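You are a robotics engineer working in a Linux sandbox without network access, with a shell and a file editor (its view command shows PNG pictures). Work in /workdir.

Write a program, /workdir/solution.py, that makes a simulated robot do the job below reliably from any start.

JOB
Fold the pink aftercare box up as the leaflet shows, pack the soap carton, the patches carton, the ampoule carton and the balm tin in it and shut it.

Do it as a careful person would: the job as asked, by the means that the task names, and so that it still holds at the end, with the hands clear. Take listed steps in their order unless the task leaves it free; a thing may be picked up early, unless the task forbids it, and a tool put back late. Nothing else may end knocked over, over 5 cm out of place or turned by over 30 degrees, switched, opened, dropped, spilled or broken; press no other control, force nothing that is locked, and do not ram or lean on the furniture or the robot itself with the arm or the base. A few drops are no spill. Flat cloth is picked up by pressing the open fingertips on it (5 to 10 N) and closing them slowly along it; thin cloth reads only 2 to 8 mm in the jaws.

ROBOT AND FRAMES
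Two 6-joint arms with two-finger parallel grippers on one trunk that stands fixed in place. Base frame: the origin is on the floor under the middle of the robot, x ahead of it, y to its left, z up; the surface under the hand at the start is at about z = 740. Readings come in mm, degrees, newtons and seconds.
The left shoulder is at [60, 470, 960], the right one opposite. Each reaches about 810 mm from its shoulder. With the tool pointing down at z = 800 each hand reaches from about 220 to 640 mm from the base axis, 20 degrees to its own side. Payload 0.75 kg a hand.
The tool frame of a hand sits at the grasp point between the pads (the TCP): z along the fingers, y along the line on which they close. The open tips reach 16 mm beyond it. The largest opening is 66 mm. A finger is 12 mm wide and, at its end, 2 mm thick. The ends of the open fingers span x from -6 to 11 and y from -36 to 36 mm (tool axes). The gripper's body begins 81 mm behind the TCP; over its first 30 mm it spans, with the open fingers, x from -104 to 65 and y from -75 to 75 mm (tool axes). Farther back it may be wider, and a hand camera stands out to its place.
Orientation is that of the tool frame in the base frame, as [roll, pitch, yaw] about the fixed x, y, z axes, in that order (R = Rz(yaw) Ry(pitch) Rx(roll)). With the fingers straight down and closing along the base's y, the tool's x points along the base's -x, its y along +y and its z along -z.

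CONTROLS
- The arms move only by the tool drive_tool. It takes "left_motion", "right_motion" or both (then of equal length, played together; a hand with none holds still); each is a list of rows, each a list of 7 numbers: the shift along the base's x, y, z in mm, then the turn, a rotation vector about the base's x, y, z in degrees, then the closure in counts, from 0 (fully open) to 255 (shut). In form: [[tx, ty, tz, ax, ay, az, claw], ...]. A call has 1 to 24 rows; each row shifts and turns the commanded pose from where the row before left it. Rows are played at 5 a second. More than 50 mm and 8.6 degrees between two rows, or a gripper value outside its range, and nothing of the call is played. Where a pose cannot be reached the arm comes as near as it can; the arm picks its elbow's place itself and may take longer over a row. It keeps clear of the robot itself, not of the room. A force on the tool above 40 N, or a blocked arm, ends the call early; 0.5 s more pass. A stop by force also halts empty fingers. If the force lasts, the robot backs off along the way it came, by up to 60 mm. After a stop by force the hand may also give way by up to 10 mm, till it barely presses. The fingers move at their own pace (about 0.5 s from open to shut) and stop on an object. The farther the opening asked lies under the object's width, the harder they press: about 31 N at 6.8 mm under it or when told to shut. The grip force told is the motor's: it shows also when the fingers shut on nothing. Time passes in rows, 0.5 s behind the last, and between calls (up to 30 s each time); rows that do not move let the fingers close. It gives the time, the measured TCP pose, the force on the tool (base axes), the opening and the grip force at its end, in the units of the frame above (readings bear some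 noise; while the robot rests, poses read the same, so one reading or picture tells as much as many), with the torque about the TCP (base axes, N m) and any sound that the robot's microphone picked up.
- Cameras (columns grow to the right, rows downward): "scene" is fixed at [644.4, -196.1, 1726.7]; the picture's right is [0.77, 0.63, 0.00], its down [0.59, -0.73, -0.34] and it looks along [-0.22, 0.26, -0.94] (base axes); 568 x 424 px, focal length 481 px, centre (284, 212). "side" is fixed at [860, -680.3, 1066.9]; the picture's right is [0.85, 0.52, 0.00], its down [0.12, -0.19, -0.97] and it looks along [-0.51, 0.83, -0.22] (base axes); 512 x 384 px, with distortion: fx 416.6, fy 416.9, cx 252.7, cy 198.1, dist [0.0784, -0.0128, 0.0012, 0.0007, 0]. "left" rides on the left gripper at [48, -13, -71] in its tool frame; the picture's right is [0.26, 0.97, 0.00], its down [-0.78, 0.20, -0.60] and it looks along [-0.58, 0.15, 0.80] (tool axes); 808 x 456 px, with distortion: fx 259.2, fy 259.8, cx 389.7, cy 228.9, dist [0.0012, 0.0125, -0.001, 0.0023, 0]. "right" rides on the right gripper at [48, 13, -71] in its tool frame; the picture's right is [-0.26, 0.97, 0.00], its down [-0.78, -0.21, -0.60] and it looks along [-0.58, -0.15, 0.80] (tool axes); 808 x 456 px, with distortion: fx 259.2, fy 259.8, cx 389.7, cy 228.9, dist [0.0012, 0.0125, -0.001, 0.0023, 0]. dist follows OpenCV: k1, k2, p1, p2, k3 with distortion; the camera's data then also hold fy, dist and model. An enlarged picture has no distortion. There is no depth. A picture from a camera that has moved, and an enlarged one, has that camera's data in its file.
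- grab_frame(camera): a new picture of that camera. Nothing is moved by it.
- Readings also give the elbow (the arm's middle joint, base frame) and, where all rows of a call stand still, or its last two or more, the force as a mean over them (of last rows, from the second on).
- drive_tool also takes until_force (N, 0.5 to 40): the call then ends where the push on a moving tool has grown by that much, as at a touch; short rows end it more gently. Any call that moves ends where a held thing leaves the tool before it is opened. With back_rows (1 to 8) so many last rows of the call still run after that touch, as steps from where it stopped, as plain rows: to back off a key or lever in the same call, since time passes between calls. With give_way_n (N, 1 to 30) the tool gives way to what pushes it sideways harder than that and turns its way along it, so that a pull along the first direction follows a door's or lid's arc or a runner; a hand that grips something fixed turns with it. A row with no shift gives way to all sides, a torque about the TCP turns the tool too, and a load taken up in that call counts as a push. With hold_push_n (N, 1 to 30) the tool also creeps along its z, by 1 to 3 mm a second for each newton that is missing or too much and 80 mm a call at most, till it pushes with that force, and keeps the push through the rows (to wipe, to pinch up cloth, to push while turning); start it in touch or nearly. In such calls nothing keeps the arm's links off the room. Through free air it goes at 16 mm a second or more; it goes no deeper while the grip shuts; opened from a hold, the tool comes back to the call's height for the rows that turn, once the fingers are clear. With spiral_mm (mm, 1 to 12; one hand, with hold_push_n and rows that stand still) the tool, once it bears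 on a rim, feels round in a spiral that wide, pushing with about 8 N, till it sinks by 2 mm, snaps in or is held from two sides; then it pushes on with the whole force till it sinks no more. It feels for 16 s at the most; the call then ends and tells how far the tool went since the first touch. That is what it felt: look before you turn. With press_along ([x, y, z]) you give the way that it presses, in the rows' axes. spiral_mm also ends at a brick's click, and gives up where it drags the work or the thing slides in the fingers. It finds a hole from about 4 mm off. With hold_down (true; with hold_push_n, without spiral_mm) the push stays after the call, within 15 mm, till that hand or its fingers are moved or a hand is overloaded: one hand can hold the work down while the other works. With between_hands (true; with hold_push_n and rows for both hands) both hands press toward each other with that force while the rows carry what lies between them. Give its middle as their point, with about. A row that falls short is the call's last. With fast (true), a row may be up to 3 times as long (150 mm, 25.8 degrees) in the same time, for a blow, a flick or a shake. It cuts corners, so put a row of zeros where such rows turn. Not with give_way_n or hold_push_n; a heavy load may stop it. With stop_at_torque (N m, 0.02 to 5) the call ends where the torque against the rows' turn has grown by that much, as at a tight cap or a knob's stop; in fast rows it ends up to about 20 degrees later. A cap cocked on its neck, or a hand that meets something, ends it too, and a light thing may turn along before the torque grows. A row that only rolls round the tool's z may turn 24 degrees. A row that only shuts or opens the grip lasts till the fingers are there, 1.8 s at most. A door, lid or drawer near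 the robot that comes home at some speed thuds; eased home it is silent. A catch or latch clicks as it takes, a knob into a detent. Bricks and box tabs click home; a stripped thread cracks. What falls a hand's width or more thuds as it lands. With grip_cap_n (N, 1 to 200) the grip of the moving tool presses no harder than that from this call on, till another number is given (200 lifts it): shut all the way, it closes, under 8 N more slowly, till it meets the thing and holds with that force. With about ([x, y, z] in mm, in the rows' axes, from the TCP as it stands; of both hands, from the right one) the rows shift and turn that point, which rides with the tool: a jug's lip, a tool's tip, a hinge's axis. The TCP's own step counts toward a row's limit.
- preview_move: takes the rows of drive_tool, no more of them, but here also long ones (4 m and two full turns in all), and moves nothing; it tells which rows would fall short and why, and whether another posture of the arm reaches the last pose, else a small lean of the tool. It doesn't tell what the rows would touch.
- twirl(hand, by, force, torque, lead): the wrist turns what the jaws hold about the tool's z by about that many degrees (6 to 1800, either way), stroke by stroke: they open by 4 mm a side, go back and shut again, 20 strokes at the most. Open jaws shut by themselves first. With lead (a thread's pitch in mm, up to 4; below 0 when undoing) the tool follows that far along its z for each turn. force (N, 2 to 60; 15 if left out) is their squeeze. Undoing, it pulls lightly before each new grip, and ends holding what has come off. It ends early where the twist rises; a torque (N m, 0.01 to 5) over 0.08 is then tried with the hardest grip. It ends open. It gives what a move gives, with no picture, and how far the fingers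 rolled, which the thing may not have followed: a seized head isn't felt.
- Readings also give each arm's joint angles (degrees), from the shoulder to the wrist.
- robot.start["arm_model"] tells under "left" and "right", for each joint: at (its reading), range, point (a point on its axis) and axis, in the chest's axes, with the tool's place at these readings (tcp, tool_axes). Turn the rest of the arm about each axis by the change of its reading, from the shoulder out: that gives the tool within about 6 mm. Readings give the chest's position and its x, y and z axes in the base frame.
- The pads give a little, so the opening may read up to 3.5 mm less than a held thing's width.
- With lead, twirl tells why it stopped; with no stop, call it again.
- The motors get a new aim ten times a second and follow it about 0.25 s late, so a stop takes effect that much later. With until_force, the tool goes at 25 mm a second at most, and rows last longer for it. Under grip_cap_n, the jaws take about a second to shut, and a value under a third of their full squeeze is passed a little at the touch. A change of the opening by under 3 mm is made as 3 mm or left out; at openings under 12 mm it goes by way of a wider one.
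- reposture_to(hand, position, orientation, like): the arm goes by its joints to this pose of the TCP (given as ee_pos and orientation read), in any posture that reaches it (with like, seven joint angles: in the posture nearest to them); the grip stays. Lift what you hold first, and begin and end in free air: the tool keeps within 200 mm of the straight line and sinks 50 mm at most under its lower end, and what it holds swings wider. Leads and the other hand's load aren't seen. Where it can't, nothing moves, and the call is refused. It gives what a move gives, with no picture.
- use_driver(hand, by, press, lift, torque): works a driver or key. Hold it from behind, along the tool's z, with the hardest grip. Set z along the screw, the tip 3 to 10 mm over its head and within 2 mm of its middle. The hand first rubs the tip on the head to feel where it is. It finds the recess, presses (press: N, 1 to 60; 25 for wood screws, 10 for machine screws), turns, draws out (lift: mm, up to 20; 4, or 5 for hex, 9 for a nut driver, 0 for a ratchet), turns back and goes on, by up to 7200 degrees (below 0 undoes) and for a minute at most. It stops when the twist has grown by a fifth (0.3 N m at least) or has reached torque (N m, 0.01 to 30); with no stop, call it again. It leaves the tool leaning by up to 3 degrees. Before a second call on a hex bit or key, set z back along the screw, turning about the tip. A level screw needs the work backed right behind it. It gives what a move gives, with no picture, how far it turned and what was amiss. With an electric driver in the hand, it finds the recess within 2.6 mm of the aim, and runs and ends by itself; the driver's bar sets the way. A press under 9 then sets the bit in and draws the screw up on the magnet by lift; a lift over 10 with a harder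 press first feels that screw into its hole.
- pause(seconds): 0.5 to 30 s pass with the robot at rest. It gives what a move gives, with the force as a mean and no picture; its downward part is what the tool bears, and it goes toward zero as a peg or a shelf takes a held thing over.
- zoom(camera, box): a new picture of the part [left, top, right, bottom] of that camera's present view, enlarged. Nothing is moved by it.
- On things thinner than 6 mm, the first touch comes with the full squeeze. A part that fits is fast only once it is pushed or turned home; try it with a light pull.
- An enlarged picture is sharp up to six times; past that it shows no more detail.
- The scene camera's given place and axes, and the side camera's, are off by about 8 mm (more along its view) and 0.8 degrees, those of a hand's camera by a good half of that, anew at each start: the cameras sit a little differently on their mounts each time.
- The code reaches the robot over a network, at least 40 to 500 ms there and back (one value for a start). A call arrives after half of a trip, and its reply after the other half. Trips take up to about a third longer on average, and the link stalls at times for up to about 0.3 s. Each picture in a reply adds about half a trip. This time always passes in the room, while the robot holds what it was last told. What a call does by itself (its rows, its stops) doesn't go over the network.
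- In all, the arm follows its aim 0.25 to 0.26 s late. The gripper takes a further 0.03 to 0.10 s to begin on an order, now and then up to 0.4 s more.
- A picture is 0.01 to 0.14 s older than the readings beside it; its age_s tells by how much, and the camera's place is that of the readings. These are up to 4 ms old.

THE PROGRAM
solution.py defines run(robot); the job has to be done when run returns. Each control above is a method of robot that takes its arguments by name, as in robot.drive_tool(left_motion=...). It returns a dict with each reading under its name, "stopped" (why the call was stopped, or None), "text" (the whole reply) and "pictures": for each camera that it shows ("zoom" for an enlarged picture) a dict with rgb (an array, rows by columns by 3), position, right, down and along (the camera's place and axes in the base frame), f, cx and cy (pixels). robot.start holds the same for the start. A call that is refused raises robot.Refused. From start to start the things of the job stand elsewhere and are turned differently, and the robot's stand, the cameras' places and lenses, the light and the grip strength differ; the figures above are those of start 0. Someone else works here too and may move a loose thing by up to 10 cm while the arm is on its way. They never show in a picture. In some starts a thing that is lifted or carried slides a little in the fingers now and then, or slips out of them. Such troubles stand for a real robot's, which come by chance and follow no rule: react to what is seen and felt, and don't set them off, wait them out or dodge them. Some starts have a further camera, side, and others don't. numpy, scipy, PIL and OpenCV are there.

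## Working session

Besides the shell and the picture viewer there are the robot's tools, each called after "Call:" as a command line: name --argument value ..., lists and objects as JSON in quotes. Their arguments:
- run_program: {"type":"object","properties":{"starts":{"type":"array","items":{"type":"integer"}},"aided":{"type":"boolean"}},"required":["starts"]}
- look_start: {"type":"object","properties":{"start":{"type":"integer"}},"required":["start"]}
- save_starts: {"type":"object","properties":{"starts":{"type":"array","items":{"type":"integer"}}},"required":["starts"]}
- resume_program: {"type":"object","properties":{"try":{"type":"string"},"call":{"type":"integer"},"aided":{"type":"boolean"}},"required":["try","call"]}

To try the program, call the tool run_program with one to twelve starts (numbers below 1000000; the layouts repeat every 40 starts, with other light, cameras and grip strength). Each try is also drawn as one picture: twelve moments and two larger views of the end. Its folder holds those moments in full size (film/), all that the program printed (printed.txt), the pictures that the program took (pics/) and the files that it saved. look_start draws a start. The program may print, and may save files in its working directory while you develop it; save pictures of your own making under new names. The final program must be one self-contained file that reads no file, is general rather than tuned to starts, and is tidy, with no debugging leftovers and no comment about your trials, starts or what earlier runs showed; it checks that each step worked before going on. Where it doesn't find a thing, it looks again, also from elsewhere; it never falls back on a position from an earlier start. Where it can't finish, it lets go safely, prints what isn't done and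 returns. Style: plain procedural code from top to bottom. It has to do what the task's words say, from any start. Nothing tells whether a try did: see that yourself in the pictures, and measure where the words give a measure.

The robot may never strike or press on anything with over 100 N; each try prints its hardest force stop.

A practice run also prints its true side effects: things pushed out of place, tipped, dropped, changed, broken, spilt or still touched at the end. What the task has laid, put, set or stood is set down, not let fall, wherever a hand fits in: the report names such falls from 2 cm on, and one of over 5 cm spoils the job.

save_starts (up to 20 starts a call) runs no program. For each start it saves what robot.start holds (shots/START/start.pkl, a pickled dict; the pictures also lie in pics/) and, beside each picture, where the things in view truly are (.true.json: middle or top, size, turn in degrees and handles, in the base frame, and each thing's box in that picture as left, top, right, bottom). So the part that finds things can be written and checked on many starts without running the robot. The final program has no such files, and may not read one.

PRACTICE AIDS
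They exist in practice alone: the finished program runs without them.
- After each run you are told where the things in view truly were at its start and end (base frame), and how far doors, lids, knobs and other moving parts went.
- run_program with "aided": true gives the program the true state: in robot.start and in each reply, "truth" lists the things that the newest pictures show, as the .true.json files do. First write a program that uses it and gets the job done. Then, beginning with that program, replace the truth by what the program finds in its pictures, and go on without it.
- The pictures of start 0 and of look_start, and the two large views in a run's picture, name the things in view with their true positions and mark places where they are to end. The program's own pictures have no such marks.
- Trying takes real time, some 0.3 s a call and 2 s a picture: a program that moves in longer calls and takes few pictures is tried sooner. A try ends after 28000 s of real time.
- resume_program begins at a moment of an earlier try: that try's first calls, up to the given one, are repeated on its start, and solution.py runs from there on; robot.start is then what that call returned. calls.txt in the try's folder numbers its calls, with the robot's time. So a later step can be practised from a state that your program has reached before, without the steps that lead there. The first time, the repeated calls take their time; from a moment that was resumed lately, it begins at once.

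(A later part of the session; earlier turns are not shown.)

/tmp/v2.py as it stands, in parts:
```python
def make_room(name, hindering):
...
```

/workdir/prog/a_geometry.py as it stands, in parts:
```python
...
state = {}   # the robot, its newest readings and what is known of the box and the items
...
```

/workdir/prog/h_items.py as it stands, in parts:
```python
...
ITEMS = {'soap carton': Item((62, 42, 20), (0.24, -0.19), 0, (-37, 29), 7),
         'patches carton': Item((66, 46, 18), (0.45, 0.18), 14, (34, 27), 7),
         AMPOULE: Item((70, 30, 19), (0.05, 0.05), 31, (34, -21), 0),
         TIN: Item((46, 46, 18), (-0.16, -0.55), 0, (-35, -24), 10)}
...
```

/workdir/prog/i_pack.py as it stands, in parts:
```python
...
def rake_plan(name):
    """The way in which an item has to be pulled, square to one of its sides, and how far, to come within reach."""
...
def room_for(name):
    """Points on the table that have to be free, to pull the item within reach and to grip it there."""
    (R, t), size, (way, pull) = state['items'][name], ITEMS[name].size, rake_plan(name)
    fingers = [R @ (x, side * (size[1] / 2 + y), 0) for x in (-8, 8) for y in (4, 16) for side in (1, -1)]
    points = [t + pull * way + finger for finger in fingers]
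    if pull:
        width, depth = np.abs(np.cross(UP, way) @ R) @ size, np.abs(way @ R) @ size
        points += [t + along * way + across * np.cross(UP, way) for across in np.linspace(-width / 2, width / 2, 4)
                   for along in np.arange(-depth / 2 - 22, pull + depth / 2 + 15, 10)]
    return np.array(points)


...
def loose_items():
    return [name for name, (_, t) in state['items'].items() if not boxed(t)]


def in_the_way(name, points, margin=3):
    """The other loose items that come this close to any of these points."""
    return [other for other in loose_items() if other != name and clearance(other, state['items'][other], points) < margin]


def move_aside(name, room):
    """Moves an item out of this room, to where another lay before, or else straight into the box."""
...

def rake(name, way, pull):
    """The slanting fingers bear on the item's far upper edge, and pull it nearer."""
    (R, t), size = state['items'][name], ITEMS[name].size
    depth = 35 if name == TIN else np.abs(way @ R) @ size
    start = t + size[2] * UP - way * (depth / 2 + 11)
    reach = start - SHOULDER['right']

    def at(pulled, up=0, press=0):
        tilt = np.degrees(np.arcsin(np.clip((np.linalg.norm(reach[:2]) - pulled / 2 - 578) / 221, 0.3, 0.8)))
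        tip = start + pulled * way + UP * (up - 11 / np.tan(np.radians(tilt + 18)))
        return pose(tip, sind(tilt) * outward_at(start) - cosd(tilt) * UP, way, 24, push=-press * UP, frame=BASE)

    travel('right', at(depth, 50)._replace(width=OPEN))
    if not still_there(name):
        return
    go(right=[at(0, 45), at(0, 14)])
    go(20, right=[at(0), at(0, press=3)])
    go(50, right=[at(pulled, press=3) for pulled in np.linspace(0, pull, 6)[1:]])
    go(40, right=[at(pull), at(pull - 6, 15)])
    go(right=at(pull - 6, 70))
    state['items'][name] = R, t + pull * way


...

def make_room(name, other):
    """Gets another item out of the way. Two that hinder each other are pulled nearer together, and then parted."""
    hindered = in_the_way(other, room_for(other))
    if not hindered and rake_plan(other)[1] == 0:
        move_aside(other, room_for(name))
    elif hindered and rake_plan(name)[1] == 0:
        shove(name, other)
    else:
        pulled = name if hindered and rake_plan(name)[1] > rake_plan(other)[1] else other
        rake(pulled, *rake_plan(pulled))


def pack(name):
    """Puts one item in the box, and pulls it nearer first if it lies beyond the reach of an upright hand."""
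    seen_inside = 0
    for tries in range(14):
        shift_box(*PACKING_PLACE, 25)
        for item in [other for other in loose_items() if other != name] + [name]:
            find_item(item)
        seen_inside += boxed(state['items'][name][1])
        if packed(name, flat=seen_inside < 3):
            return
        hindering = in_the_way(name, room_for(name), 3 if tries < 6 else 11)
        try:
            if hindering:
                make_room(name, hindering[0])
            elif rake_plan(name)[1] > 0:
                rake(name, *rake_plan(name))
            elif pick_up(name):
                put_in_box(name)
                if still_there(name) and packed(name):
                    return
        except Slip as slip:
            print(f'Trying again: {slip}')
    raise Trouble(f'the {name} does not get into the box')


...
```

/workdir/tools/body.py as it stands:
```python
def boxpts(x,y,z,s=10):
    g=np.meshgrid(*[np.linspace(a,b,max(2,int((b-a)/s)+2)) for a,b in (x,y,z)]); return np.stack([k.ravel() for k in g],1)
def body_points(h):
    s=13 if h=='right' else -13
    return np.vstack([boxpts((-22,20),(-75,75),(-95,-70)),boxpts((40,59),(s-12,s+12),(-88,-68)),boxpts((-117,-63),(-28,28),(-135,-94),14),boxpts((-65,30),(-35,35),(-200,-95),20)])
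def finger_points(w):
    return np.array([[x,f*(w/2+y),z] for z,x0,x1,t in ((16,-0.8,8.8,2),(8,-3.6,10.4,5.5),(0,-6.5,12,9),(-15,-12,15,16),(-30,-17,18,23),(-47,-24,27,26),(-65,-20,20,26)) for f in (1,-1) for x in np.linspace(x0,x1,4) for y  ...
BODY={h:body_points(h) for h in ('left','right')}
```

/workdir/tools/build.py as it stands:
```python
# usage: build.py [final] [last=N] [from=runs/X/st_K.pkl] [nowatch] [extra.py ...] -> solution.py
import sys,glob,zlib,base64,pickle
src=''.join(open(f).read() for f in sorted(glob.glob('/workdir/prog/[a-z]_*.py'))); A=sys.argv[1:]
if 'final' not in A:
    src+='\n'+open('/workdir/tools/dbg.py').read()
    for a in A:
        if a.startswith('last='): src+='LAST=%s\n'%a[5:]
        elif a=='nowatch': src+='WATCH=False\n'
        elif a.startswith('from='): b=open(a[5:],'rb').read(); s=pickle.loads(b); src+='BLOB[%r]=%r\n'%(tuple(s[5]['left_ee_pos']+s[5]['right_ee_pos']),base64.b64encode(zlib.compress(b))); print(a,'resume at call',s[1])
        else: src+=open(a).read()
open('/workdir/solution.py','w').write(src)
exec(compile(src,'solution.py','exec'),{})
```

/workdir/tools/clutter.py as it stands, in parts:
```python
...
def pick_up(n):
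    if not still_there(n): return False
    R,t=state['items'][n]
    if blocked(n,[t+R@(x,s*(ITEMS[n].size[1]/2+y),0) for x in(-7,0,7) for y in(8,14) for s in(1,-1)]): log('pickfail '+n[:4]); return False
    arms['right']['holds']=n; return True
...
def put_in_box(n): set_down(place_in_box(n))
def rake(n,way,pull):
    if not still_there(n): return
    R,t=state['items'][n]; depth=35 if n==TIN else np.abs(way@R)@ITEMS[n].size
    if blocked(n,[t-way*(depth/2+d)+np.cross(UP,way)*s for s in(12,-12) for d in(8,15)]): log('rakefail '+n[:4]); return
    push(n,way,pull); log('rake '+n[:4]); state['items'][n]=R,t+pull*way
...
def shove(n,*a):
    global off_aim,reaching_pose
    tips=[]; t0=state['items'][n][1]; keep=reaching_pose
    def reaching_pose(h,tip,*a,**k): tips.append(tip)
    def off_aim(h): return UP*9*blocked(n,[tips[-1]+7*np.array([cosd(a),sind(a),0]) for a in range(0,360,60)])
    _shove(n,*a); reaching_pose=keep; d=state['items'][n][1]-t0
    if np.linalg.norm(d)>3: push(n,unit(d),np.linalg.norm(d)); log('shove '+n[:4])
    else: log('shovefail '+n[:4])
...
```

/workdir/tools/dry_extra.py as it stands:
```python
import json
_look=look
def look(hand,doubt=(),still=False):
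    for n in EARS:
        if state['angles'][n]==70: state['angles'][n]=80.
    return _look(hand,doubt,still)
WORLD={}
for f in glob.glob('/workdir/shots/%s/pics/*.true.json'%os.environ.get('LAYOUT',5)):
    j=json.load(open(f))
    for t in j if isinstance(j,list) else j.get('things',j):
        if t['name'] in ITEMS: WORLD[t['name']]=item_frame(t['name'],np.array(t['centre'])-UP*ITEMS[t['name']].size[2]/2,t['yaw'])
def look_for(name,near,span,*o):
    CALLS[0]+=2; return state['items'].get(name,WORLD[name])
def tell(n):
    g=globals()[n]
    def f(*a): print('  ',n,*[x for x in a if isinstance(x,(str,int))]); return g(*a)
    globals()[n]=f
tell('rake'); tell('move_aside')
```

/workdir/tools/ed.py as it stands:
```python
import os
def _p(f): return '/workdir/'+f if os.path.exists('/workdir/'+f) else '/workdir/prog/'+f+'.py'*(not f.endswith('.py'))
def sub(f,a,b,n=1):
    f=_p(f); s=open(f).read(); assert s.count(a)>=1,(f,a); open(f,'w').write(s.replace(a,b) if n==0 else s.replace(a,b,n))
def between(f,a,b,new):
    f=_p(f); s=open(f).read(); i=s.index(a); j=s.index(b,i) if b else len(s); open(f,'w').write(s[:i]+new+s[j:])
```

```bash
cd /workdir && python - <<'E'
exec(open('/workdir/tools/ed.py').read())
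between('i_pack','def make_room(name, other):','def pack(name):','''def make_room(name, hindering):
    """Gets the first item that lies free out of the way. Two that hinder each other are pulled nearer, and then parted."""
    free = [other for other in hindering + loose_items() if other != name and not in_the_way(other, room_for(other))]
    if free and rake_plan(free[0])[1] > 0:
        rake(free[0])
    elif free and free[0] in hindering:
        move_aside(free[0], room_for(name))
    elif free:
        if pick_up(free[0]):
            put_in_box(free[0])
    elif rake_plan(name)[1] > 0:
        rake(max(name, hindering[0], key=lambda item: rake_plan(item)[1]))
    else:
        shove(name, hindering[0])


''')
sub('i_pack','make_room(name, hindering[0])','make_room(name, hindering)')
sub('i_pack','rake(name, *rake_plan(name))','rake(name)')
sub('i_pack','def rake(name, way, pull):','def rake(name):')
sub('i_pack','''    (R, t), size = state['items'][name], ITEMS[name].size
    depth = 35''','''    (R, t), size, (way, pull) = state['items'][name], ITEMS[name].size, rake_plan(name)
    depth = 35''')
sub('tools/clutter.py','''def rake(n,way,pull):
''','''def rake(n):
    way,pull=rake_plan(n)
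''')
E
grep -n "rake" tools/dbg.py tools/dry_extra.py; python tools/clutter.py 80 calm;  python tools/clutter.py 960; python tools/clutter.py 1 show=63
```

```text
tools/dbg.py:78:for n_ in ('pick_up','shove','rake','move_aside','swing_lid_over','tuck_flap','shut_on_edge','catch_edge','bend_panel','slide_blank','roll_front','press_tabs_home','lift_lid','push_lid_up','land_on_ridge'): logged(n_)
tools/dry_extra.py:18:tell('rake'); tell('move_aside')
{'soap carton': (615.15625, np.float64(588.6238808051296)), 'patches carton': (615.15625, np.float64(588.6238808051296)), 'ampoule carton': (589.375, np.float64(591.6105655698057)), 'balm tin': (622.890625, np.float64(586.4478961913067))}
{'n': 80, 'fail': 0, 'order': 0, 'off': 0, 'acts': 628, 'long': 0, 'rakefail': 0, 'pickfail': 0, 'shove': 0, 'shovefail': 0, 'ONTOP': 0}
[]
{'soap carton': (615.15625, np.float64(588.6238808051296)), 'patches carton': (615.15625, np.float64(588.6238808051296)), 'ampoule carton': (589.375, np.float64(591.6105655698057)), 'balm tin': (622.890625, np.float64(586.4478961913067))}
{'n': 960, 'fail': 1, 'order': 330, 'off': 19, 'acts': 8206, 'long': 3, 'rakefail': 0, 'pickfail': 0, 'shove': 220, 'shovefail': 0, 'ONTOP': 0}
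[(63, 45, False), (203, 35, True), (710, 18, True)]
{'soap carton': (615.15625, np.float64(588.6238808051296)), 'patches carton': (615.15625, np.float64(588.6238808051296)), 'ampoule carton': (589.375, np.float64(591.6105655698057)), 'balm tin': (622.890625, np.float64(586.4478961913067))}
63 ['moved soap', 'BOX balm', 'shove soap', 'shove soap', 'shove soap', 'shove soap', 'shove soap', 'shove soap', 'shove soap', 'shove soap', 'shove soap', 'shove soap', 'shove soap', 'shove soap', 'TROUBLE', 'shove soap', 'shove soap', 'shove soap', 'shove soap', 'shove soap', 'shove soap', 'shove soap', 'shove soap', 'shove soap', 'shove soap', 'shove soap', 'shove soap', 'shove soap', 'shove soap', 'TROUBLE', 'shove soap', 'shove soap', 'shove soap', 'shove soap', 'shove soap', 'shove soap', 'shove soap', 'shove soap', 'shove soap', 'shove soap', 'shove soap', 'shove soap', 'shove soap', 'shove soap', 'TROUBLE']
{'n': 1, 'fail': 1, 'order': 1, 'off': 0, 'acts': 45, 'long': 1, 'rakefail': 0, 'pickfail': 0, 'shove': 1, 'shovefail': 0, 'ONTOP': 0}
[(63, 45, False)]
```

View /tmp/a.png

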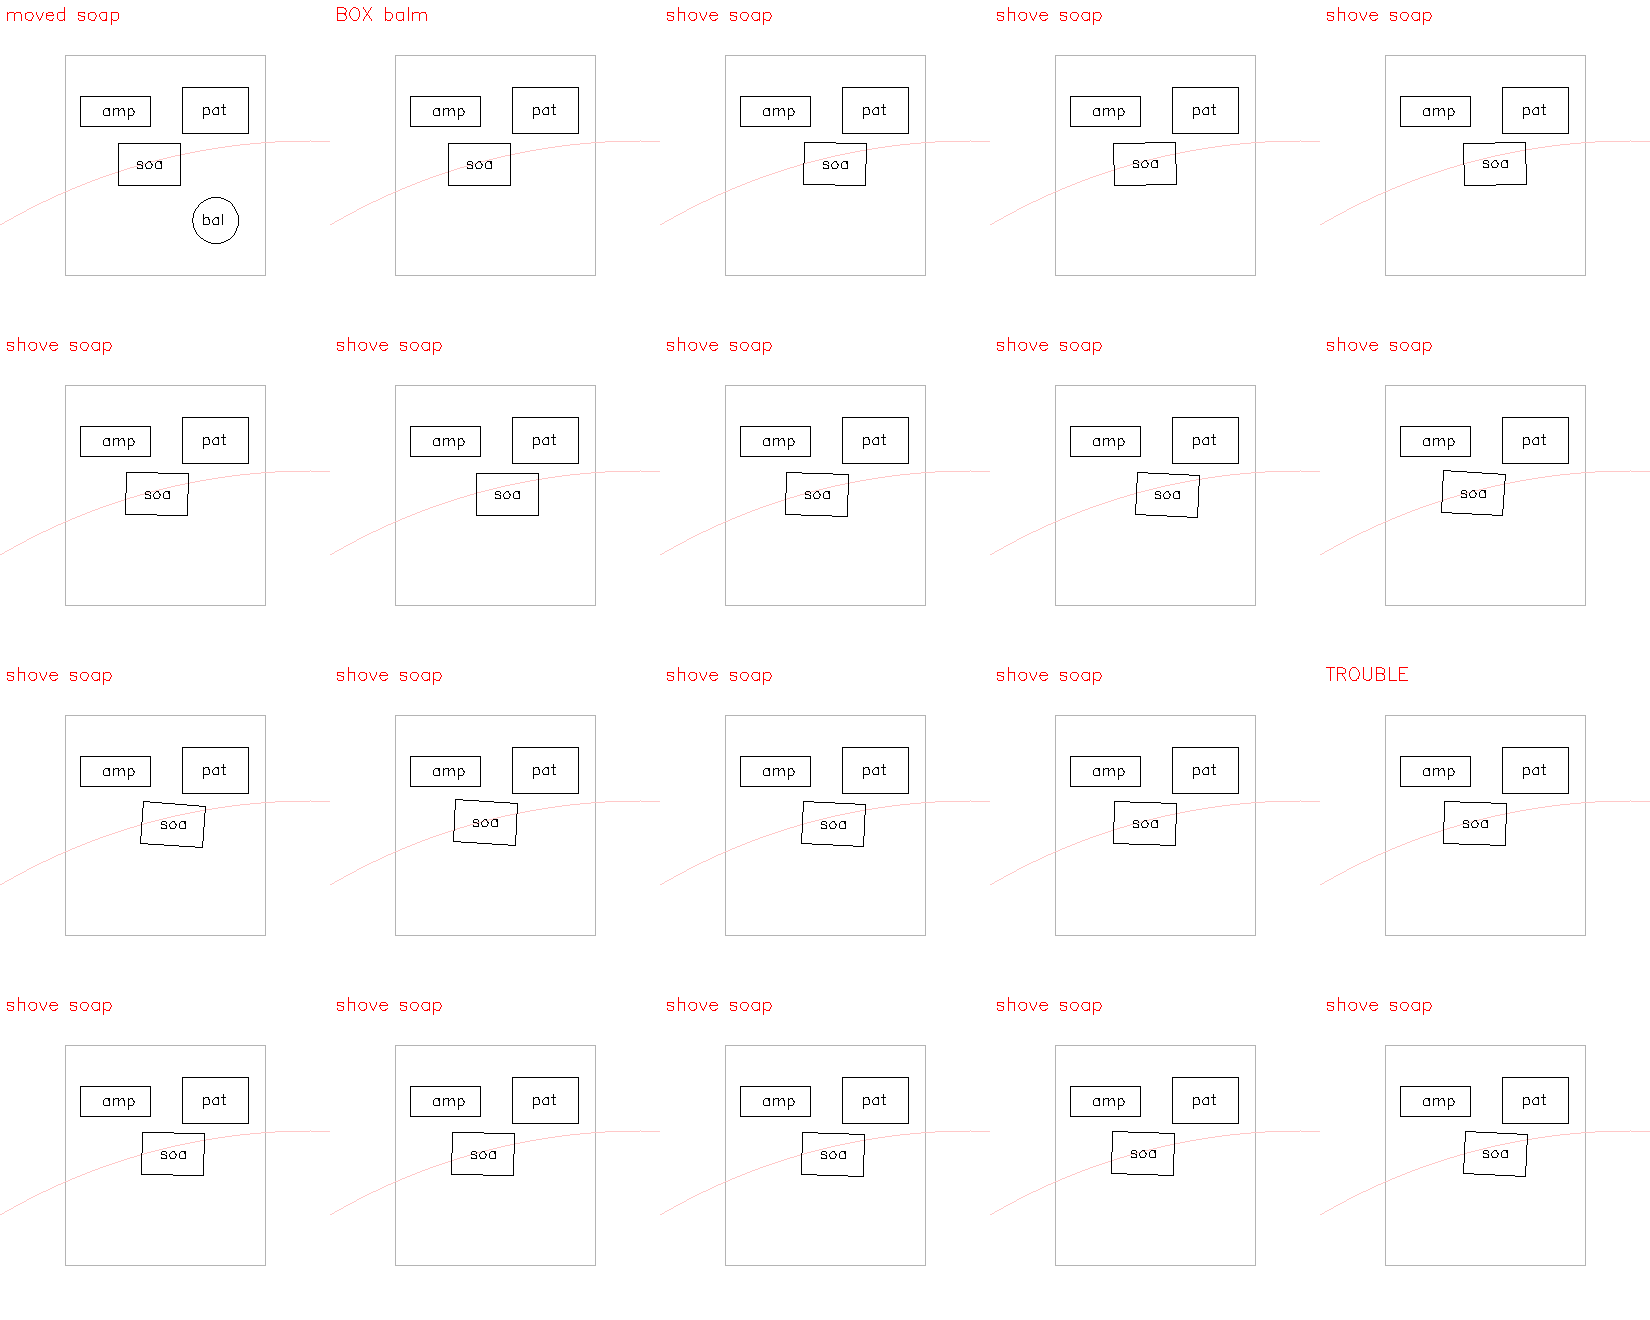

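```bash
cd /workdir
LAYOUT=14 timeout 500 python tools/dry.py 320 116 -22; python tools/build.py
```

```text
fold the front ears in 197 fold_ear<fold_front_ears r plat=6
roll the front wall in 624 lift_front<fold_front r table=12
crease the wings 758 bend_panel<fold_flat<fold_wings l table=12
fold the back wall up 828 push_lid_up<raise_back l table=9
   move_aside balm tin
   rake patches carton
pack the patches carton 952 travel<item_views<see_item r fly=1 | rake<f<pack r lim1=1
   move_aside balm tin
   rake ampoule carton
pack the ampoule carton 1006 rake<f<pack r lim1=2
pack the balm tin 1026 set_down<put_in_box<pack r plat=10
shut the lid 1090 swing_lid_over<shut_lid l body=1
calls 1090
```

Call:
run_program --starts '[93,94,106,110,113,114,115,116,117,120,121,122]' --aided true

```text
start 93: the program ran to its end; ended at 1754 s after 832 calls; force stops 0; side effects: none; picture: runs/098_start93/film.png
truly, at the start (base frame, mm): pink aftercare box middle [356.0, 116.0, 741.0], turned -48.0 degrees; soap carton middle [468.0, -81.0, 758.0], turned -48.0 degrees; pink aftercare box inside top [358.0, 117.0, 743.0], turned -48.0 degrees; patches carton middle [616.0, -83.0, 757.0], turned -48.0 degrees; ampoule carton middle [550.0, -8.0, 757.0], turned -48.0 degrees; balm tin middle [534.0, -156.0, 757.0], turned -48.0 degrees; pink aftercare box front wall middle [288.0, 54.0, 741.0], turned to -0.0 degrees (shut 90.0, open 0.0); pink aftercare box wall top middle [266.0, 35.0, 741.0], turned to -0.0 degrees (shut 90.0, open 0.0); pink aftercare box left side middle [281.0, 199.0, 741.0], turned to -0.0 degrees (shut 90.0, open 0.0); pink aftercare box back wall middle [425.0, 177.0, 741.0], turned to -0.0 degrees (shut 90.0, open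 0.0); pink aftercare box right side middle [431.0, 32.0, 741.0], turned to -0.0 degrees (shut 90.0, open 0.0); pink aftercare box left front ear middle [213.0, 137.0, 741.0], turned to -0.0 degrees (shut 90.0, open 0.0); pink aftercare box inner wall middle [245.0, 16.0, 741.0], turned to -0.0 degrees (shut 90.0, open 0.0); pink aftercare box right front ear middle [362.0, -29.0, 741.0], turned to -0.0 degrees (shut 90.0, open 0.0); pink aftercare box left back ear middle [350.0, 260.0, 741.0], turned to 0.0 degrees (shut 90.0, open 0.0); pink aftercare box right back ear middle [499.0, 94.0, 741.0], turned to 0.0 degrees (shut 90.0, open 0.0)
truly, at the end (base frame, mm): pink aftercare box middle [342.0, 54.0, 741.0], turned -41.0 degrees; soap carton middle [337.0, 97.0, 753.0], turned -41.0 degrees; pink aftercare box inside top [343.0, 55.0, 743.0], turned -41.0 degrees; patches carton middle [391.0, 50.0, 752.0], turned -42.0 degrees; ampoule carton middle [359.0, 14.0, 752.0], turned -41.0 degrees; balm tin middle [299.0, 61.0, 752.0], turned -31.0 degrees; pink aftercare box left back ear middle [340.0, 140.0, 767.0], turned to 89.4 degrees (shut 90.0, open 0.0); pink aftercare box left lid wing middle [283.0, 111.0, 773.0], turned to 90.3 degrees (shut 90.0, open 0.0); pink aftercare box left side middle [277.0, 111.0, 767.0], turned to 89.6 degrees (shut 90.0, open 0.0); pink aftercare box back wall middle [386.0, 105.0, 767.0], turned to 87.6 degrees (shut 90.0, open 0.0); pink aftercare box lid middle [347.0, 59.0, 792.0], turned to 93.2 degrees (shut 90.0, open 0.0); pink aftercare box right back ear middle [427.0, 64.0, 767.0], turned to 89.4 degrees (shut 90.0, open 0.0); pink aftercare box right front ear middle [344.0, -31.0, 767.0], turned to 89.6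 degrees (shut 90.0, open 0.0); pink aftercare box left front ear middle [257.0, 44.0, 767.0], turned to 89.6 degrees (shut 90.0, open 0.0); pink aftercare box wall top middle [300.0, 6.0, 792.0], turned to 93.0 degrees (shut 90.0, open 0.0); pink aftercare box lid flap middle [306.0, 12.0, 770.0], turned to 85.9 degrees (shut 90.0, open 0.0)
truly, parts that move: pink aftercare box front wall turns from 90 (shut) to 0 (open) degrees: -0 at the start, -0.2 to 91.4 on the way, 89.5 at the end; pink aftercare box wall top turns from 90 (shut) to 0 (open) degrees: -0 at the start, -0.1 to 93.8 on the way, 93 at the end; pink aftercare box left side turns from 90 (shut) to 0 (open) degrees: -0 at the start, -0 to 138 on the way, 89.6 at the end; pink aftercare box back wall turns from 90 (shut) to 0 (open) degrees: -0 at the start, -3.4 to 90.5 on the way, 87.6 at the end; pink aftercare box right side turns from 90 (shut) to 0 (open) degrees: -0 at the start, -0 to 141.7 on the way, 89.6 at the end; pink aftercare box left front ear turns from 90 (shut) to 0 (open) degrees: -0 at the start, -6.3 to 133.6 on the way, 89.6 at the end; pink aftercare box inner wall turns from 90 (shut) to 0 (open) degrees: -0 at the start, -0 to 123.6 on the way, 86.7 at the end; pink aftercare box right front ear turns from 90 (shut) to 0 (open) degrees: -0 at the start, -14.8 to 135.9 on the way, 89.6 at the end

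start 94: the program ran to its end; ended at 1785 s after 879 calls; force stops 0; side effects: none; picture: runs/098_start94/film.png
truly, at the start (base frame, mm): pink aftercare box middle [320.0, 116.0, 741.0], turned -22.0 degrees; soap carton middle [475.0, -48.0, 758.0], turned -54.0 degrees; pink aftercare box inside top [320.0, 117.0, 743.0], turned -22.0 degrees; patches carton middle [623.0, -64.0, 757.0], turned -54.0 degrees; ampoule carton middle [563.0, 17.0, 757.0], turned -54.0 degrees; balm tin middle [534.0, -129.0, 757.0], turned -54.0 degrees; pink aftercare box back wall middle [354.0, 201.0, 741.0], turned to -0.0 degrees (shut 90.0, open 0.0); pink aftercare box right side middle [424.0, 74.0, 741.0], turned to -0.0 degrees (shut 90.0, open 0.0); pink aftercare box front wall middle [285.0, 30.0, 741.0], turned to -0.0 degrees (shut 90.0, open 0.0); pink aftercare box left side middle [215.0, 158.0, 741.0], turned to -0.0 degrees (shut 90.0, open 0.0); pink aftercare box inner wall middle [264.0, -23.0, 741.0], turned to -0.0 degrees (shut 90.0, open 0.0); pink aftercare box right back ear middle [458.0, 159.0, 741.0], turned to 0.0 degrees (shut 90.0, open 0.0); pink aftercare box right front ear middle [389.0, -12.0, 741.0], turned to -0.0 degrees (shut 90.0, open 0.0); pink aftercare box left back ear middle [250.0, 243.0, 741.0], turned to 0.0 degrees (shut 90.0, open 0.0); pink aftercare box wall top middle [274.0, 3.0, 741.0], turned to -0.0 degrees (shut 90.0, open 0.0); pink aftercare box lid middle [386.0, 282.0, 741.0], turned to -0.0 degrees (shut 90.0, open 0.0)
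truly, at the end (base frame, mm): pink aftercare box middle [343.0, 45.0, 741.0], turned -42.0 degrees; soap carton middle [336.0, 87.0, 753.0], turned -42.0 degrees; pink aftercare box inside top [344.0, 46.0, 743.0], turned -42.0 degrees; patches carton middle [394.0, 46.0, 752.0], turned -43.0 degrees; ampoule carton middle [357.0, 7.0, 752.0], turned -42.0 degrees; balm tin middle [303.0, 52.0, 752.0], turned -41.0 degrees; pink aftercare box left back ear middle [343.0, 131.0, 767.0], turned to 89.4 degrees (shut 90.0, open 0.0); pink aftercare box left lid wing middle [285.0, 103.0, 773.0], turned to 89.3 degrees (shut 90.0, open 0.0); pink aftercare box left side middle [279.0, 103.0, 767.0], turned to 89.6 degrees (shut 90.0, open 0.0); pink aftercare box back wall middle [389.0, 95.0, 767.0], turned to 87.5 degrees (shut 90.0, open 0.0); pink aftercare box lid middle [348.0, 50.0, 792.0], turned to 92.7 degrees (shut 90.0, open 0.0); pink aftercare box right front ear middle [343.0, -41.0, 767.0], turned to 89.6 degrees (shut 90.0, open 0.0); pink aftercare box right back ear middle [429.0, 52.0, 767.0], turned to 89.4 degrees (shut 90.0, open 0.0); pink aftercare box left front ear middle [258.0, 37.0, 767.0], turned to 89.6 degrees (shut 90.0, open 0.0); pink aftercare box wall top middle [300.0, -2.0, 793.0], turned to 88.3 degrees (shut 90.0, open 0.0); pink aftercare box lid flap middle [306.0, 4.0, 771.0], turned to 86.9 degrees (shut 90.0, open 0.0)
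truly, parts that move: pink aftercare box back wall turns from 90 (shut) to 0 (open) degrees: -0 at the start, -2.6 to 90.5 on the way, 87.5 at the end; pink aftercare box right side turns from 90 (shut) to 0 (open) degrees: -0 at the start, -0 to 141.7 on the way, 89.6 at the end; pink aftercare box front wall turns from 90 (shut) to 0 (open) degrees: -0 at the start, -0.1 to 90.5 on the way, 89.4 at the end; pink aftercare box left side turns from 90 (shut) to 0 (open) degrees: -0 at the start, -0 to 139.8 on the way, 89.6 at the end; pink aftercare box inner wall turns from 90 (shut) to 0 (open) degrees: -0 at the start, -0.1 to 122.5 on the way, 91 at the end; pink aftercare box right back ear turns from 90 (shut) to 0 (open) degrees: 0 at the start, -14.9 to 145 on the way, 89.4 at the end; pink aftercare box right front ear turns from 90 (shut) to 0 (open) degrees: -0 at the start, -14.9 to 133 on the way, 89.6 at the end; pink aftercare box left back ear turns from 90 (shut) to 0 (open) degrees: 0 at the start, -10.8 to 148.3 on the way, 89.4 at the end

start 106: the program ran to its end; ended at 2012 s after 865 calls; force stops 0; side effects: none; picture: runs/098_start106/film.png
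truly, at the start (base frame, mm): pink aftercare box middle [381.0, 126.0, 741.0], turned -52.0 degrees; soap carton middle [488.0, -91.0, 758.0], turned -49.0 degrees; pink aftercare box inside top [383.0, 127.0, 743.0], turned -52.0 degrees; patches carton middle [637.0, -94.0, 757.0], turned -49.0 degrees; ampoule carton middle [571.0, -18.0, 757.0], turned -49.0 degrees; balm tin middle [554.0, -166.0, 757.0], turned -49.0 degrees; pink aftercare box front wall middle [308.0, 69.0, 741.0], turned to -0.0 degrees (shut 90.0, open 0.0); pink aftercare box wall top middle [286.0, 51.0, 741.0], turned to -0.0 degrees (shut 90.0, open 0.0); pink aftercare box inner wall middle [263.0, 34.0, 741.0], turned to -0.0 degrees (shut 90.0, open 0.0); pink aftercare box left front ear middle [239.0, 157.0, 741.0], turned to -0.0 degrees (shut 90.0, open 0.0); pink aftercare box left side middle [312.0, 214.0, 741.0], turned to -0.0 degrees (shut 90.0, open 0.0); pink aftercare box right front ear middle [377.0, -19.0, 741.0], turned to -0.0 degrees (shut 90.0, open 0.0); pink aftercare box right side middle [450.0, 38.0, 741.0], turned to -0.0 degrees (shut 90.0, open 0.0); pink aftercare box back wall middle [454.0, 183.0, 741.0], turned to -0.0 degrees (shut 90.0, open 0.0); pink aftercare box left back ear middle [385.0, 271.0, 741.0], turned to 0.0 degrees (shut 90.0, open 0.0); aftercare board middle [562.0, -92.0, 744.0], turned -49.0 degrees
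truly, at the end (base frame, mm): pink aftercare box middle [356.0, 53.0, 741.0], turned -43.0 degrees; soap carton middle [353.0, 98.0, 753.0], turned -44.0 degrees; pink aftercare box inside top [357.0, 54.0, 743.0], turned -43.0 degrees; patches carton middle [404.0, 48.0, 752.0], turned -43.0 degrees; ampoule carton middle [372.0, 12.0, 752.0], turned -42.0 degrees; balm tin middle [314.0, 59.0, 752.0], turned -34.0 degrees; pink aftercare box left back ear middle [356.0, 139.0, 767.0], turned to 89.5 degrees (shut 90.0, open 0.0); pink aftercare box left lid wing middle [299.0, 112.0, 771.0], turned to 89.6 degrees (shut 90.0, open 0.0); pink aftercare box left side middle [292.0, 112.0, 767.0], turned to 89.7 degrees (shut 90.0, open 0.0); pink aftercare box back wall middle [402.0, 102.0, 767.0], turned to 87.7 degrees (shut 90.0, open 0.0); pink aftercare box lid middle [361.0, 58.0, 790.0], turned to 94.7 degrees (shut 90.0, open 0.0); pink aftercare box right back ear middle [441.0, 60.0, 767.0], turned to 89.5 degrees (shut 90.0, open 0.0); pink aftercare box left front ear middle [271.0, 45.0, 767.0], turned to 89.6 degrees (shut 90.0, open 0.0); pink aftercare box right front ear middle [355.0, -33.0, 767.0], turned to 89.6 degrees (shut 90.0, open 0.0); pink aftercare box wall top middle [312.0, 6.0, 792.0], turned to 94.0 degrees (shut 90.0, open 0.0); pink aftercare box lid flap middle [318.0, 12.0, 766.0], turned to 83.5 degrees (shut 90.0, open 0.0)
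truly, parts that move: pink aftercare box front wall turns from 90 (shut) to 0 (open) degrees: -0 at the start, -0.1 to 91.6 on the way, 89.5 at the end; pink aftercare box wall top turns from 90 (shut) to 0 (open) degrees: -0 at the start, -0.2 to 94 on the way, 94 at the end; pink aftercare box inner wall turns from 90 (shut) to 0 (open) degrees: -0 at the start, -0.1 to 123.3 on the way, 86.5 at the end; pink aftercare box left front ear turns from 90 (shut) to 0 (open) degrees: -0 at the start, -9.1 to 132.4 on the way, 89.6 at the end; pink aftercare box left side turns from 90 (shut) to 0 (open) degrees: -0 at the start, -0 to 139 on the way, 89.7 at the end; pink aftercare box right front ear turns from 90 (shut) to 0 (open) degrees: -0 at the start, -11.5 to 132.6 on the way, 89.6 at the end; pink aftercare box right side turns from 90 (shut) to 0 (open) degrees: -0 at the start, -0 to 140.1 on the way, 89.7 at the end; pink aftercare box back wall turns from 90 (shut) to 0 (open) degrees: -0 at the start, -3.7 to 90.5 on the way, 87.7 at the end

start 110: the program ran to its end; ended at 1902 s after 876 calls; force stops 0; side effects: none; picture: runs/098_start110/film.png
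truly, at the start (base frame, mm): pink aftercare box middle [336.0, 112.0, 741.0], turned -50.0 degrees; soap carton middle [444.0, -91.0, 758.0], turned -51.0 degrees; pink aftercare box inside top [337.0, 114.0, 743.0], turned -50.0 degrees; patches carton middle [592.0, -100.0, 757.0], turned -51.0 degrees; ampoule carton middle [530.0, -22.0, 757.0], turned -51.0 degrees; balm tin middle [506.0, -169.0, 757.0], turned -51.0 degrees; pink aftercare box back wall middle [407.0, 171.0, 741.0], turned to -0.0 degrees (shut 90.0, open 0.0); pink aftercare box left side middle [264.0, 199.0, 741.0], turned to -0.0 degrees (shut 90.0, open 0.0); pink aftercare box front wall middle [265.0, 54.0, 741.0], turned to -0.0 degrees (shut 90.0, open 0.0); pink aftercare box left back ear middle [335.0, 257.0, 741.0], turned to 0.0 degrees (shut 90.0, open 0.0); pink aftercare box wall top middle [243.0, 35.0, 741.0], turned to -0.0 degrees (shut 90.0, open 0.0); pink aftercare box right side middle [407.0, 26.0, 741.0], turned to -0.0 degrees (shut 90.0, open 0.0); pink aftercare box left front ear middle [193.0, 140.0, 741.0], turned to -0.0 degrees (shut 90.0, open 0.0); pink aftercare box right back ear middle [478.0, 85.0, 741.0], turned to 0.0 degrees (shut 90.0, open 0.0); pink aftercare box inner wall middle [221.0, 17.0, 741.0], turned to -0.0 degrees (shut 90.0, open 0.0); pink aftercare box right front ear middle [336.0, -33.0, 741.0], turned to -0.0 degrees (shut 90.0, open 0.0)
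truly, at the end (base frame, mm): pink aftercare box middle [339.0, 47.0, 741.0], turned -42.0 degrees; soap carton middle [335.0, 91.0, 753.0], turned -42.0 degrees; pink aftercare box inside top [340.0, 49.0, 743.0], turned -42.0 degrees; patches carton middle [389.0, 40.0, 752.0], turned -43.0 degrees; ampoule carton middle [353.0, 6.0, 752.0], turned -42.0 degrees; balm tin middle [300.0, 53.0, 752.0], turned -37.0 degrees; pink aftercare box left back ear middle [338.0, 133.0, 767.0], turned to 89.4 degrees (shut 90.0, open 0.0); pink aftercare box left lid wing middle [281.0, 106.0, 773.0], turned to 89.8 degrees (shut 90.0, open 0.0); pink aftercare box left side middle [274.0, 106.0, 767.0], turned to 89.6 degrees (shut 90.0, open 0.0); pink aftercare box back wall middle [384.0, 98.0, 767.0], turned to 87.5 degrees (shut 90.0, open 0.0); pink aftercare box lid middle [343.0, 53.0, 792.0], turned to 93.0 degrees (shut 90.0, open 0.0); pink aftercare box right back ear middle [424.0, 55.0, 767.0], turned to 89.4 degrees (shut 90.0, open 0.0); pink aftercare box right front ear middle [338.0, -38.0, 767.0], turned to 89.6 degrees (shut 90.0, open 0.0); pink aftercare box left front ear middle [254.0, 39.0, 767.0], turned to 89.6 degrees (shut 90.0, open 0.0); pink aftercare box wall top middle [296.0, 0.0, 793.0], turned to 89.2 degrees (shut 90.0, open 0.0); pink aftercare box lid flap middle [301.0, 6.0, 770.0], turned to 86.7 degrees (shut 90.0, open 0.0)
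truly, parts that move: pink aftercare box back wall turns from 90 (shut) to 0 (open) degrees: -0 at the start, -3.1 to 90.5 on the way, 87.5 at the end; pink aftercare box left side turns from 90 (shut) to 0 (open) degrees: -0 at the start, -0 to 141 on the way, 89.6 at the end; pink aftercare box front wall turns from 90 (shut) to 0 (open) degrees: -0 at the start, -0.4 to 90.5 on the way, 89.4 at the end; pink aftercare box left back ear turns from 90 (shut) to 0 (open) degrees: 0 at the start, -13.4 to 152.6 on the way, 89.4 at the end; pink aftercare box wall top turns from 90 (shut) to 0 (open) degrees: -0 at the start, -1.6 to 90.3 on the way, 89.2 at the end; pink aftercare box right side turns from 90 (shut) to 0 (open) degrees: -0 at the start, -0 to 142.7 on the way, 89.6 at the end; pink aftercare box left front ear turns from 90 (shut) to 0 (open) degrees: -0 at the start, -13.4 to 132 on the way, 89.6 at the end; pink aftercare box right back ear turns from 90 (shut) to 0 (open) degrees: 0 at the start, -18 to 145.8 on the way, 89.4 at the end

start 113: the program ran to its end; ended at 1884 s after 888 calls; force stops 0; side effects: none; picture: runs/098_start113/film.png
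truly, at the start (base frame, mm): pink aftercare box middle [294.0, 146.0, 741.0], turned -65.0 degrees; soap carton middle [485.0, -70.0, 758.0], turned -45.0 degrees; pink aftercare box inside top [295.0, 147.0, 743.0], turned -65.0 degrees; patches carton middle [633.0, -64.0, 757.0], turned -45.0 degrees; ampoule carton middle [563.0, 8.0, 757.0], turned -45.0 degrees; balm tin middle [555.0, -141.0, 757.0], turned -45.0 degrees; pink aftercare box lid middle [456.0, 222.0, 741.0], turned to -0.0 degrees (shut 90.0, open 0.0); pink aftercare box left lid wing middle [416.0, 315.0, 741.0], turned to 0.0 degrees (shut 90.0, open 0.0); pink aftercare box back wall middle [377.0, 186.0, 741.0], turned to -0.0 degrees (shut 90.0, open 0.0); pink aftercare box left back ear middle [329.0, 287.0, 741.0], turned to 0.0 degrees (shut 90.0, open 0.0); pink aftercare box lid flap middle [531.0, 258.0, 741.0], turned to 0.0 degrees (shut 90.0, open 0.0); aftercare board middle [559.0, -67.0, 744.0], turned -45.0 degrees; pink aftercare box right front ear middle [258.0, 6.0, 741.0], turned to -0.0 degrees (shut 90.0, open 0.0); pink aftercare box right lid wing middle [502.0, 132.0, 741.0], turned to 0.0 degrees (shut 90.0, open 0.0); pink aftercare box right side middle [341.0, 45.0, 741.0], turned to -0.0 degrees (shut 90.0, open 0.0); pink aftercare box right back ear middle [424.0, 84.0, 741.0], turned to 0.0 degrees (shut 90.0, open 0.0)
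truly, at the end (base frame, mm): pink aftercare box middle [340.0, 45.0, 741.0], turned -41.0 degrees; soap carton middle [331.0, 89.0, 753.0], turned -41.0 degrees; pink aftercare box inside top [341.0, 47.0, 743.0], turned -41.0 degrees; patches carton middle [389.0, 38.0, 752.0], turned -42.0 degrees; ampoule carton middle [352.0, 6.0, 752.0], turned -40.0 degrees; balm tin middle [297.0, 53.0, 752.0], turned -31.0 degrees; pink aftercare box left back ear middle [338.0, 131.0, 767.0], turned to 89.5 degrees (shut 90.0, open 0.0); pink aftercare box left lid wing middle [281.0, 103.0, 772.0], turned to 88.4 degrees (shut 90.0, open 0.0); pink aftercare box left side middle [275.0, 102.0, 767.0], turned to 89.7 degrees (shut 90.0, open 0.0); pink aftercare box back wall middle [385.0, 96.0, 767.0], turned to 87.6 degrees (shut 90.0, open 0.0); pink aftercare box lid middle [345.0, 51.0, 791.0], turned to 93.9 degrees (shut 90.0, open 0.0); pink aftercare box right front ear middle [342.0, -40.0, 767.0], turned to 89.6 degrees (shut 90.0, open 0.0); pink aftercare box right back ear middle [426.0, 55.0, 767.0], turned to 89.5 degrees (shut 90.0, open 0.0); pink aftercare box left front ear middle [255.0, 35.0, 767.0], turned to 89.6 degrees (shut 90.0, open 0.0); pink aftercare box wall top middle [298.0, -2.0, 792.0], turned to 93.9 degrees (shut 90.0, open 0.0); pink aftercare box front wall middle [296.0, -5.0, 767.0], turned to 89.5 degrees (shut 90.0, open 0.0)
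truly, parts that move: pink aftercare box lid turns from 90 (shut) to 0 (open) degrees: -0 at the start, -0.7 to 94.1 on the way, 93.9 at the end; pink aftercare box left lid wing turns from 90 (shut) to 0 (open) degrees: 0 at the start, 0 to 149.3 on the way, 88.4 at the end; pink aftercare box back wall turns from 90 (shut) to 0 (open) degrees: -0 at the start, -3.4 to 90.5 on the way, 87.6 at the end; pink aftercare box left back ear turns from 90 (shut) to 0 (open) degrees: 0 at the start, -17.6 to 147.9 on the way, 89.5 at the end; pink aftercare box lid flap turns from 90 (shut) to 0 (open) degrees: 0 at the start, 0 to 114.3 on the way, 84.5 at the end; pink aftercare box right front ear turns from 90 (shut) to 0 (open) degrees: -0 at the start, -13.8 to 132.8 on the way, 89.6 at the end; pink aftercare box right lid wing turns from 90 (shut) to 0 (open) degrees: 0 at the start, 0 to 154.8 on the way, 91.3 at the end; pink aftercare box right side turns from 90 (shut) to 0 (open) degrees: -0 at the start, -0 to 141.2 on the way, 89.7 at the end

start 114: the program ran to its end; ended at 1843 s after 830 calls; force stops 0; side effects: none; picture: runs/098_start114/film.png
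truly, at the start (base frame, mm): pink aftercare box middle [301.0, 154.0, 741.0], turned -35.0 degrees; soap carton middle [433.0, -81.0, 758.0], turned -53.0 degrees; pink aftercare box inside top [302.0, 155.0, 743.0], turned -35.0 degrees; patches carton middle [581.0, -96.0, 757.0], turned -53.0 degrees; ampoule carton middle [522.0, -16.0, 757.0], turned -53.0 degrees; balm tin middle [493.0, -162.0, 757.0], turned -53.0 degrees; aftercare board middle [507.0, -89.0, 744.0], turned -53.0 degrees; pink aftercare box back wall middle [353.0, 230.0, 741.0], turned to -0.0 degrees (shut 90.0, open 0.0); pink aftercare box right side middle [394.0, 90.0, 741.0], turned to -0.0 degrees (shut 90.0, open 0.0); pink aftercare box front wall middle [249.0, 78.0, 741.0], turned to -0.0 degrees (shut 90.0, open 0.0); pink aftercare box right back ear middle [445.0, 166.0, 741.0], turned to 0.0 degrees (shut 90.0, open 0.0); pink aftercare box wall top middle [233.0, 54.0, 741.0], turned to -0.0 degrees (shut 90.0, open 0.0); pink aftercare box left side middle [209.0, 217.0, 741.0], turned to -0.0 degrees (shut 90.0, open 0.0); pink aftercare box right front ear middle [341.0, 14.0, 741.0], turned to -0.0 degrees (shut 90.0, open 0.0); pink aftercare box inner wall middle [216.0, 31.0, 741.0], turned to -0.0 degrees (shut 90.0, open 0.0); pink aftercare box left back ear middle [261.0, 293.0, 741.0], turned to 0.0 degrees (shut 90.0, open 0.0)
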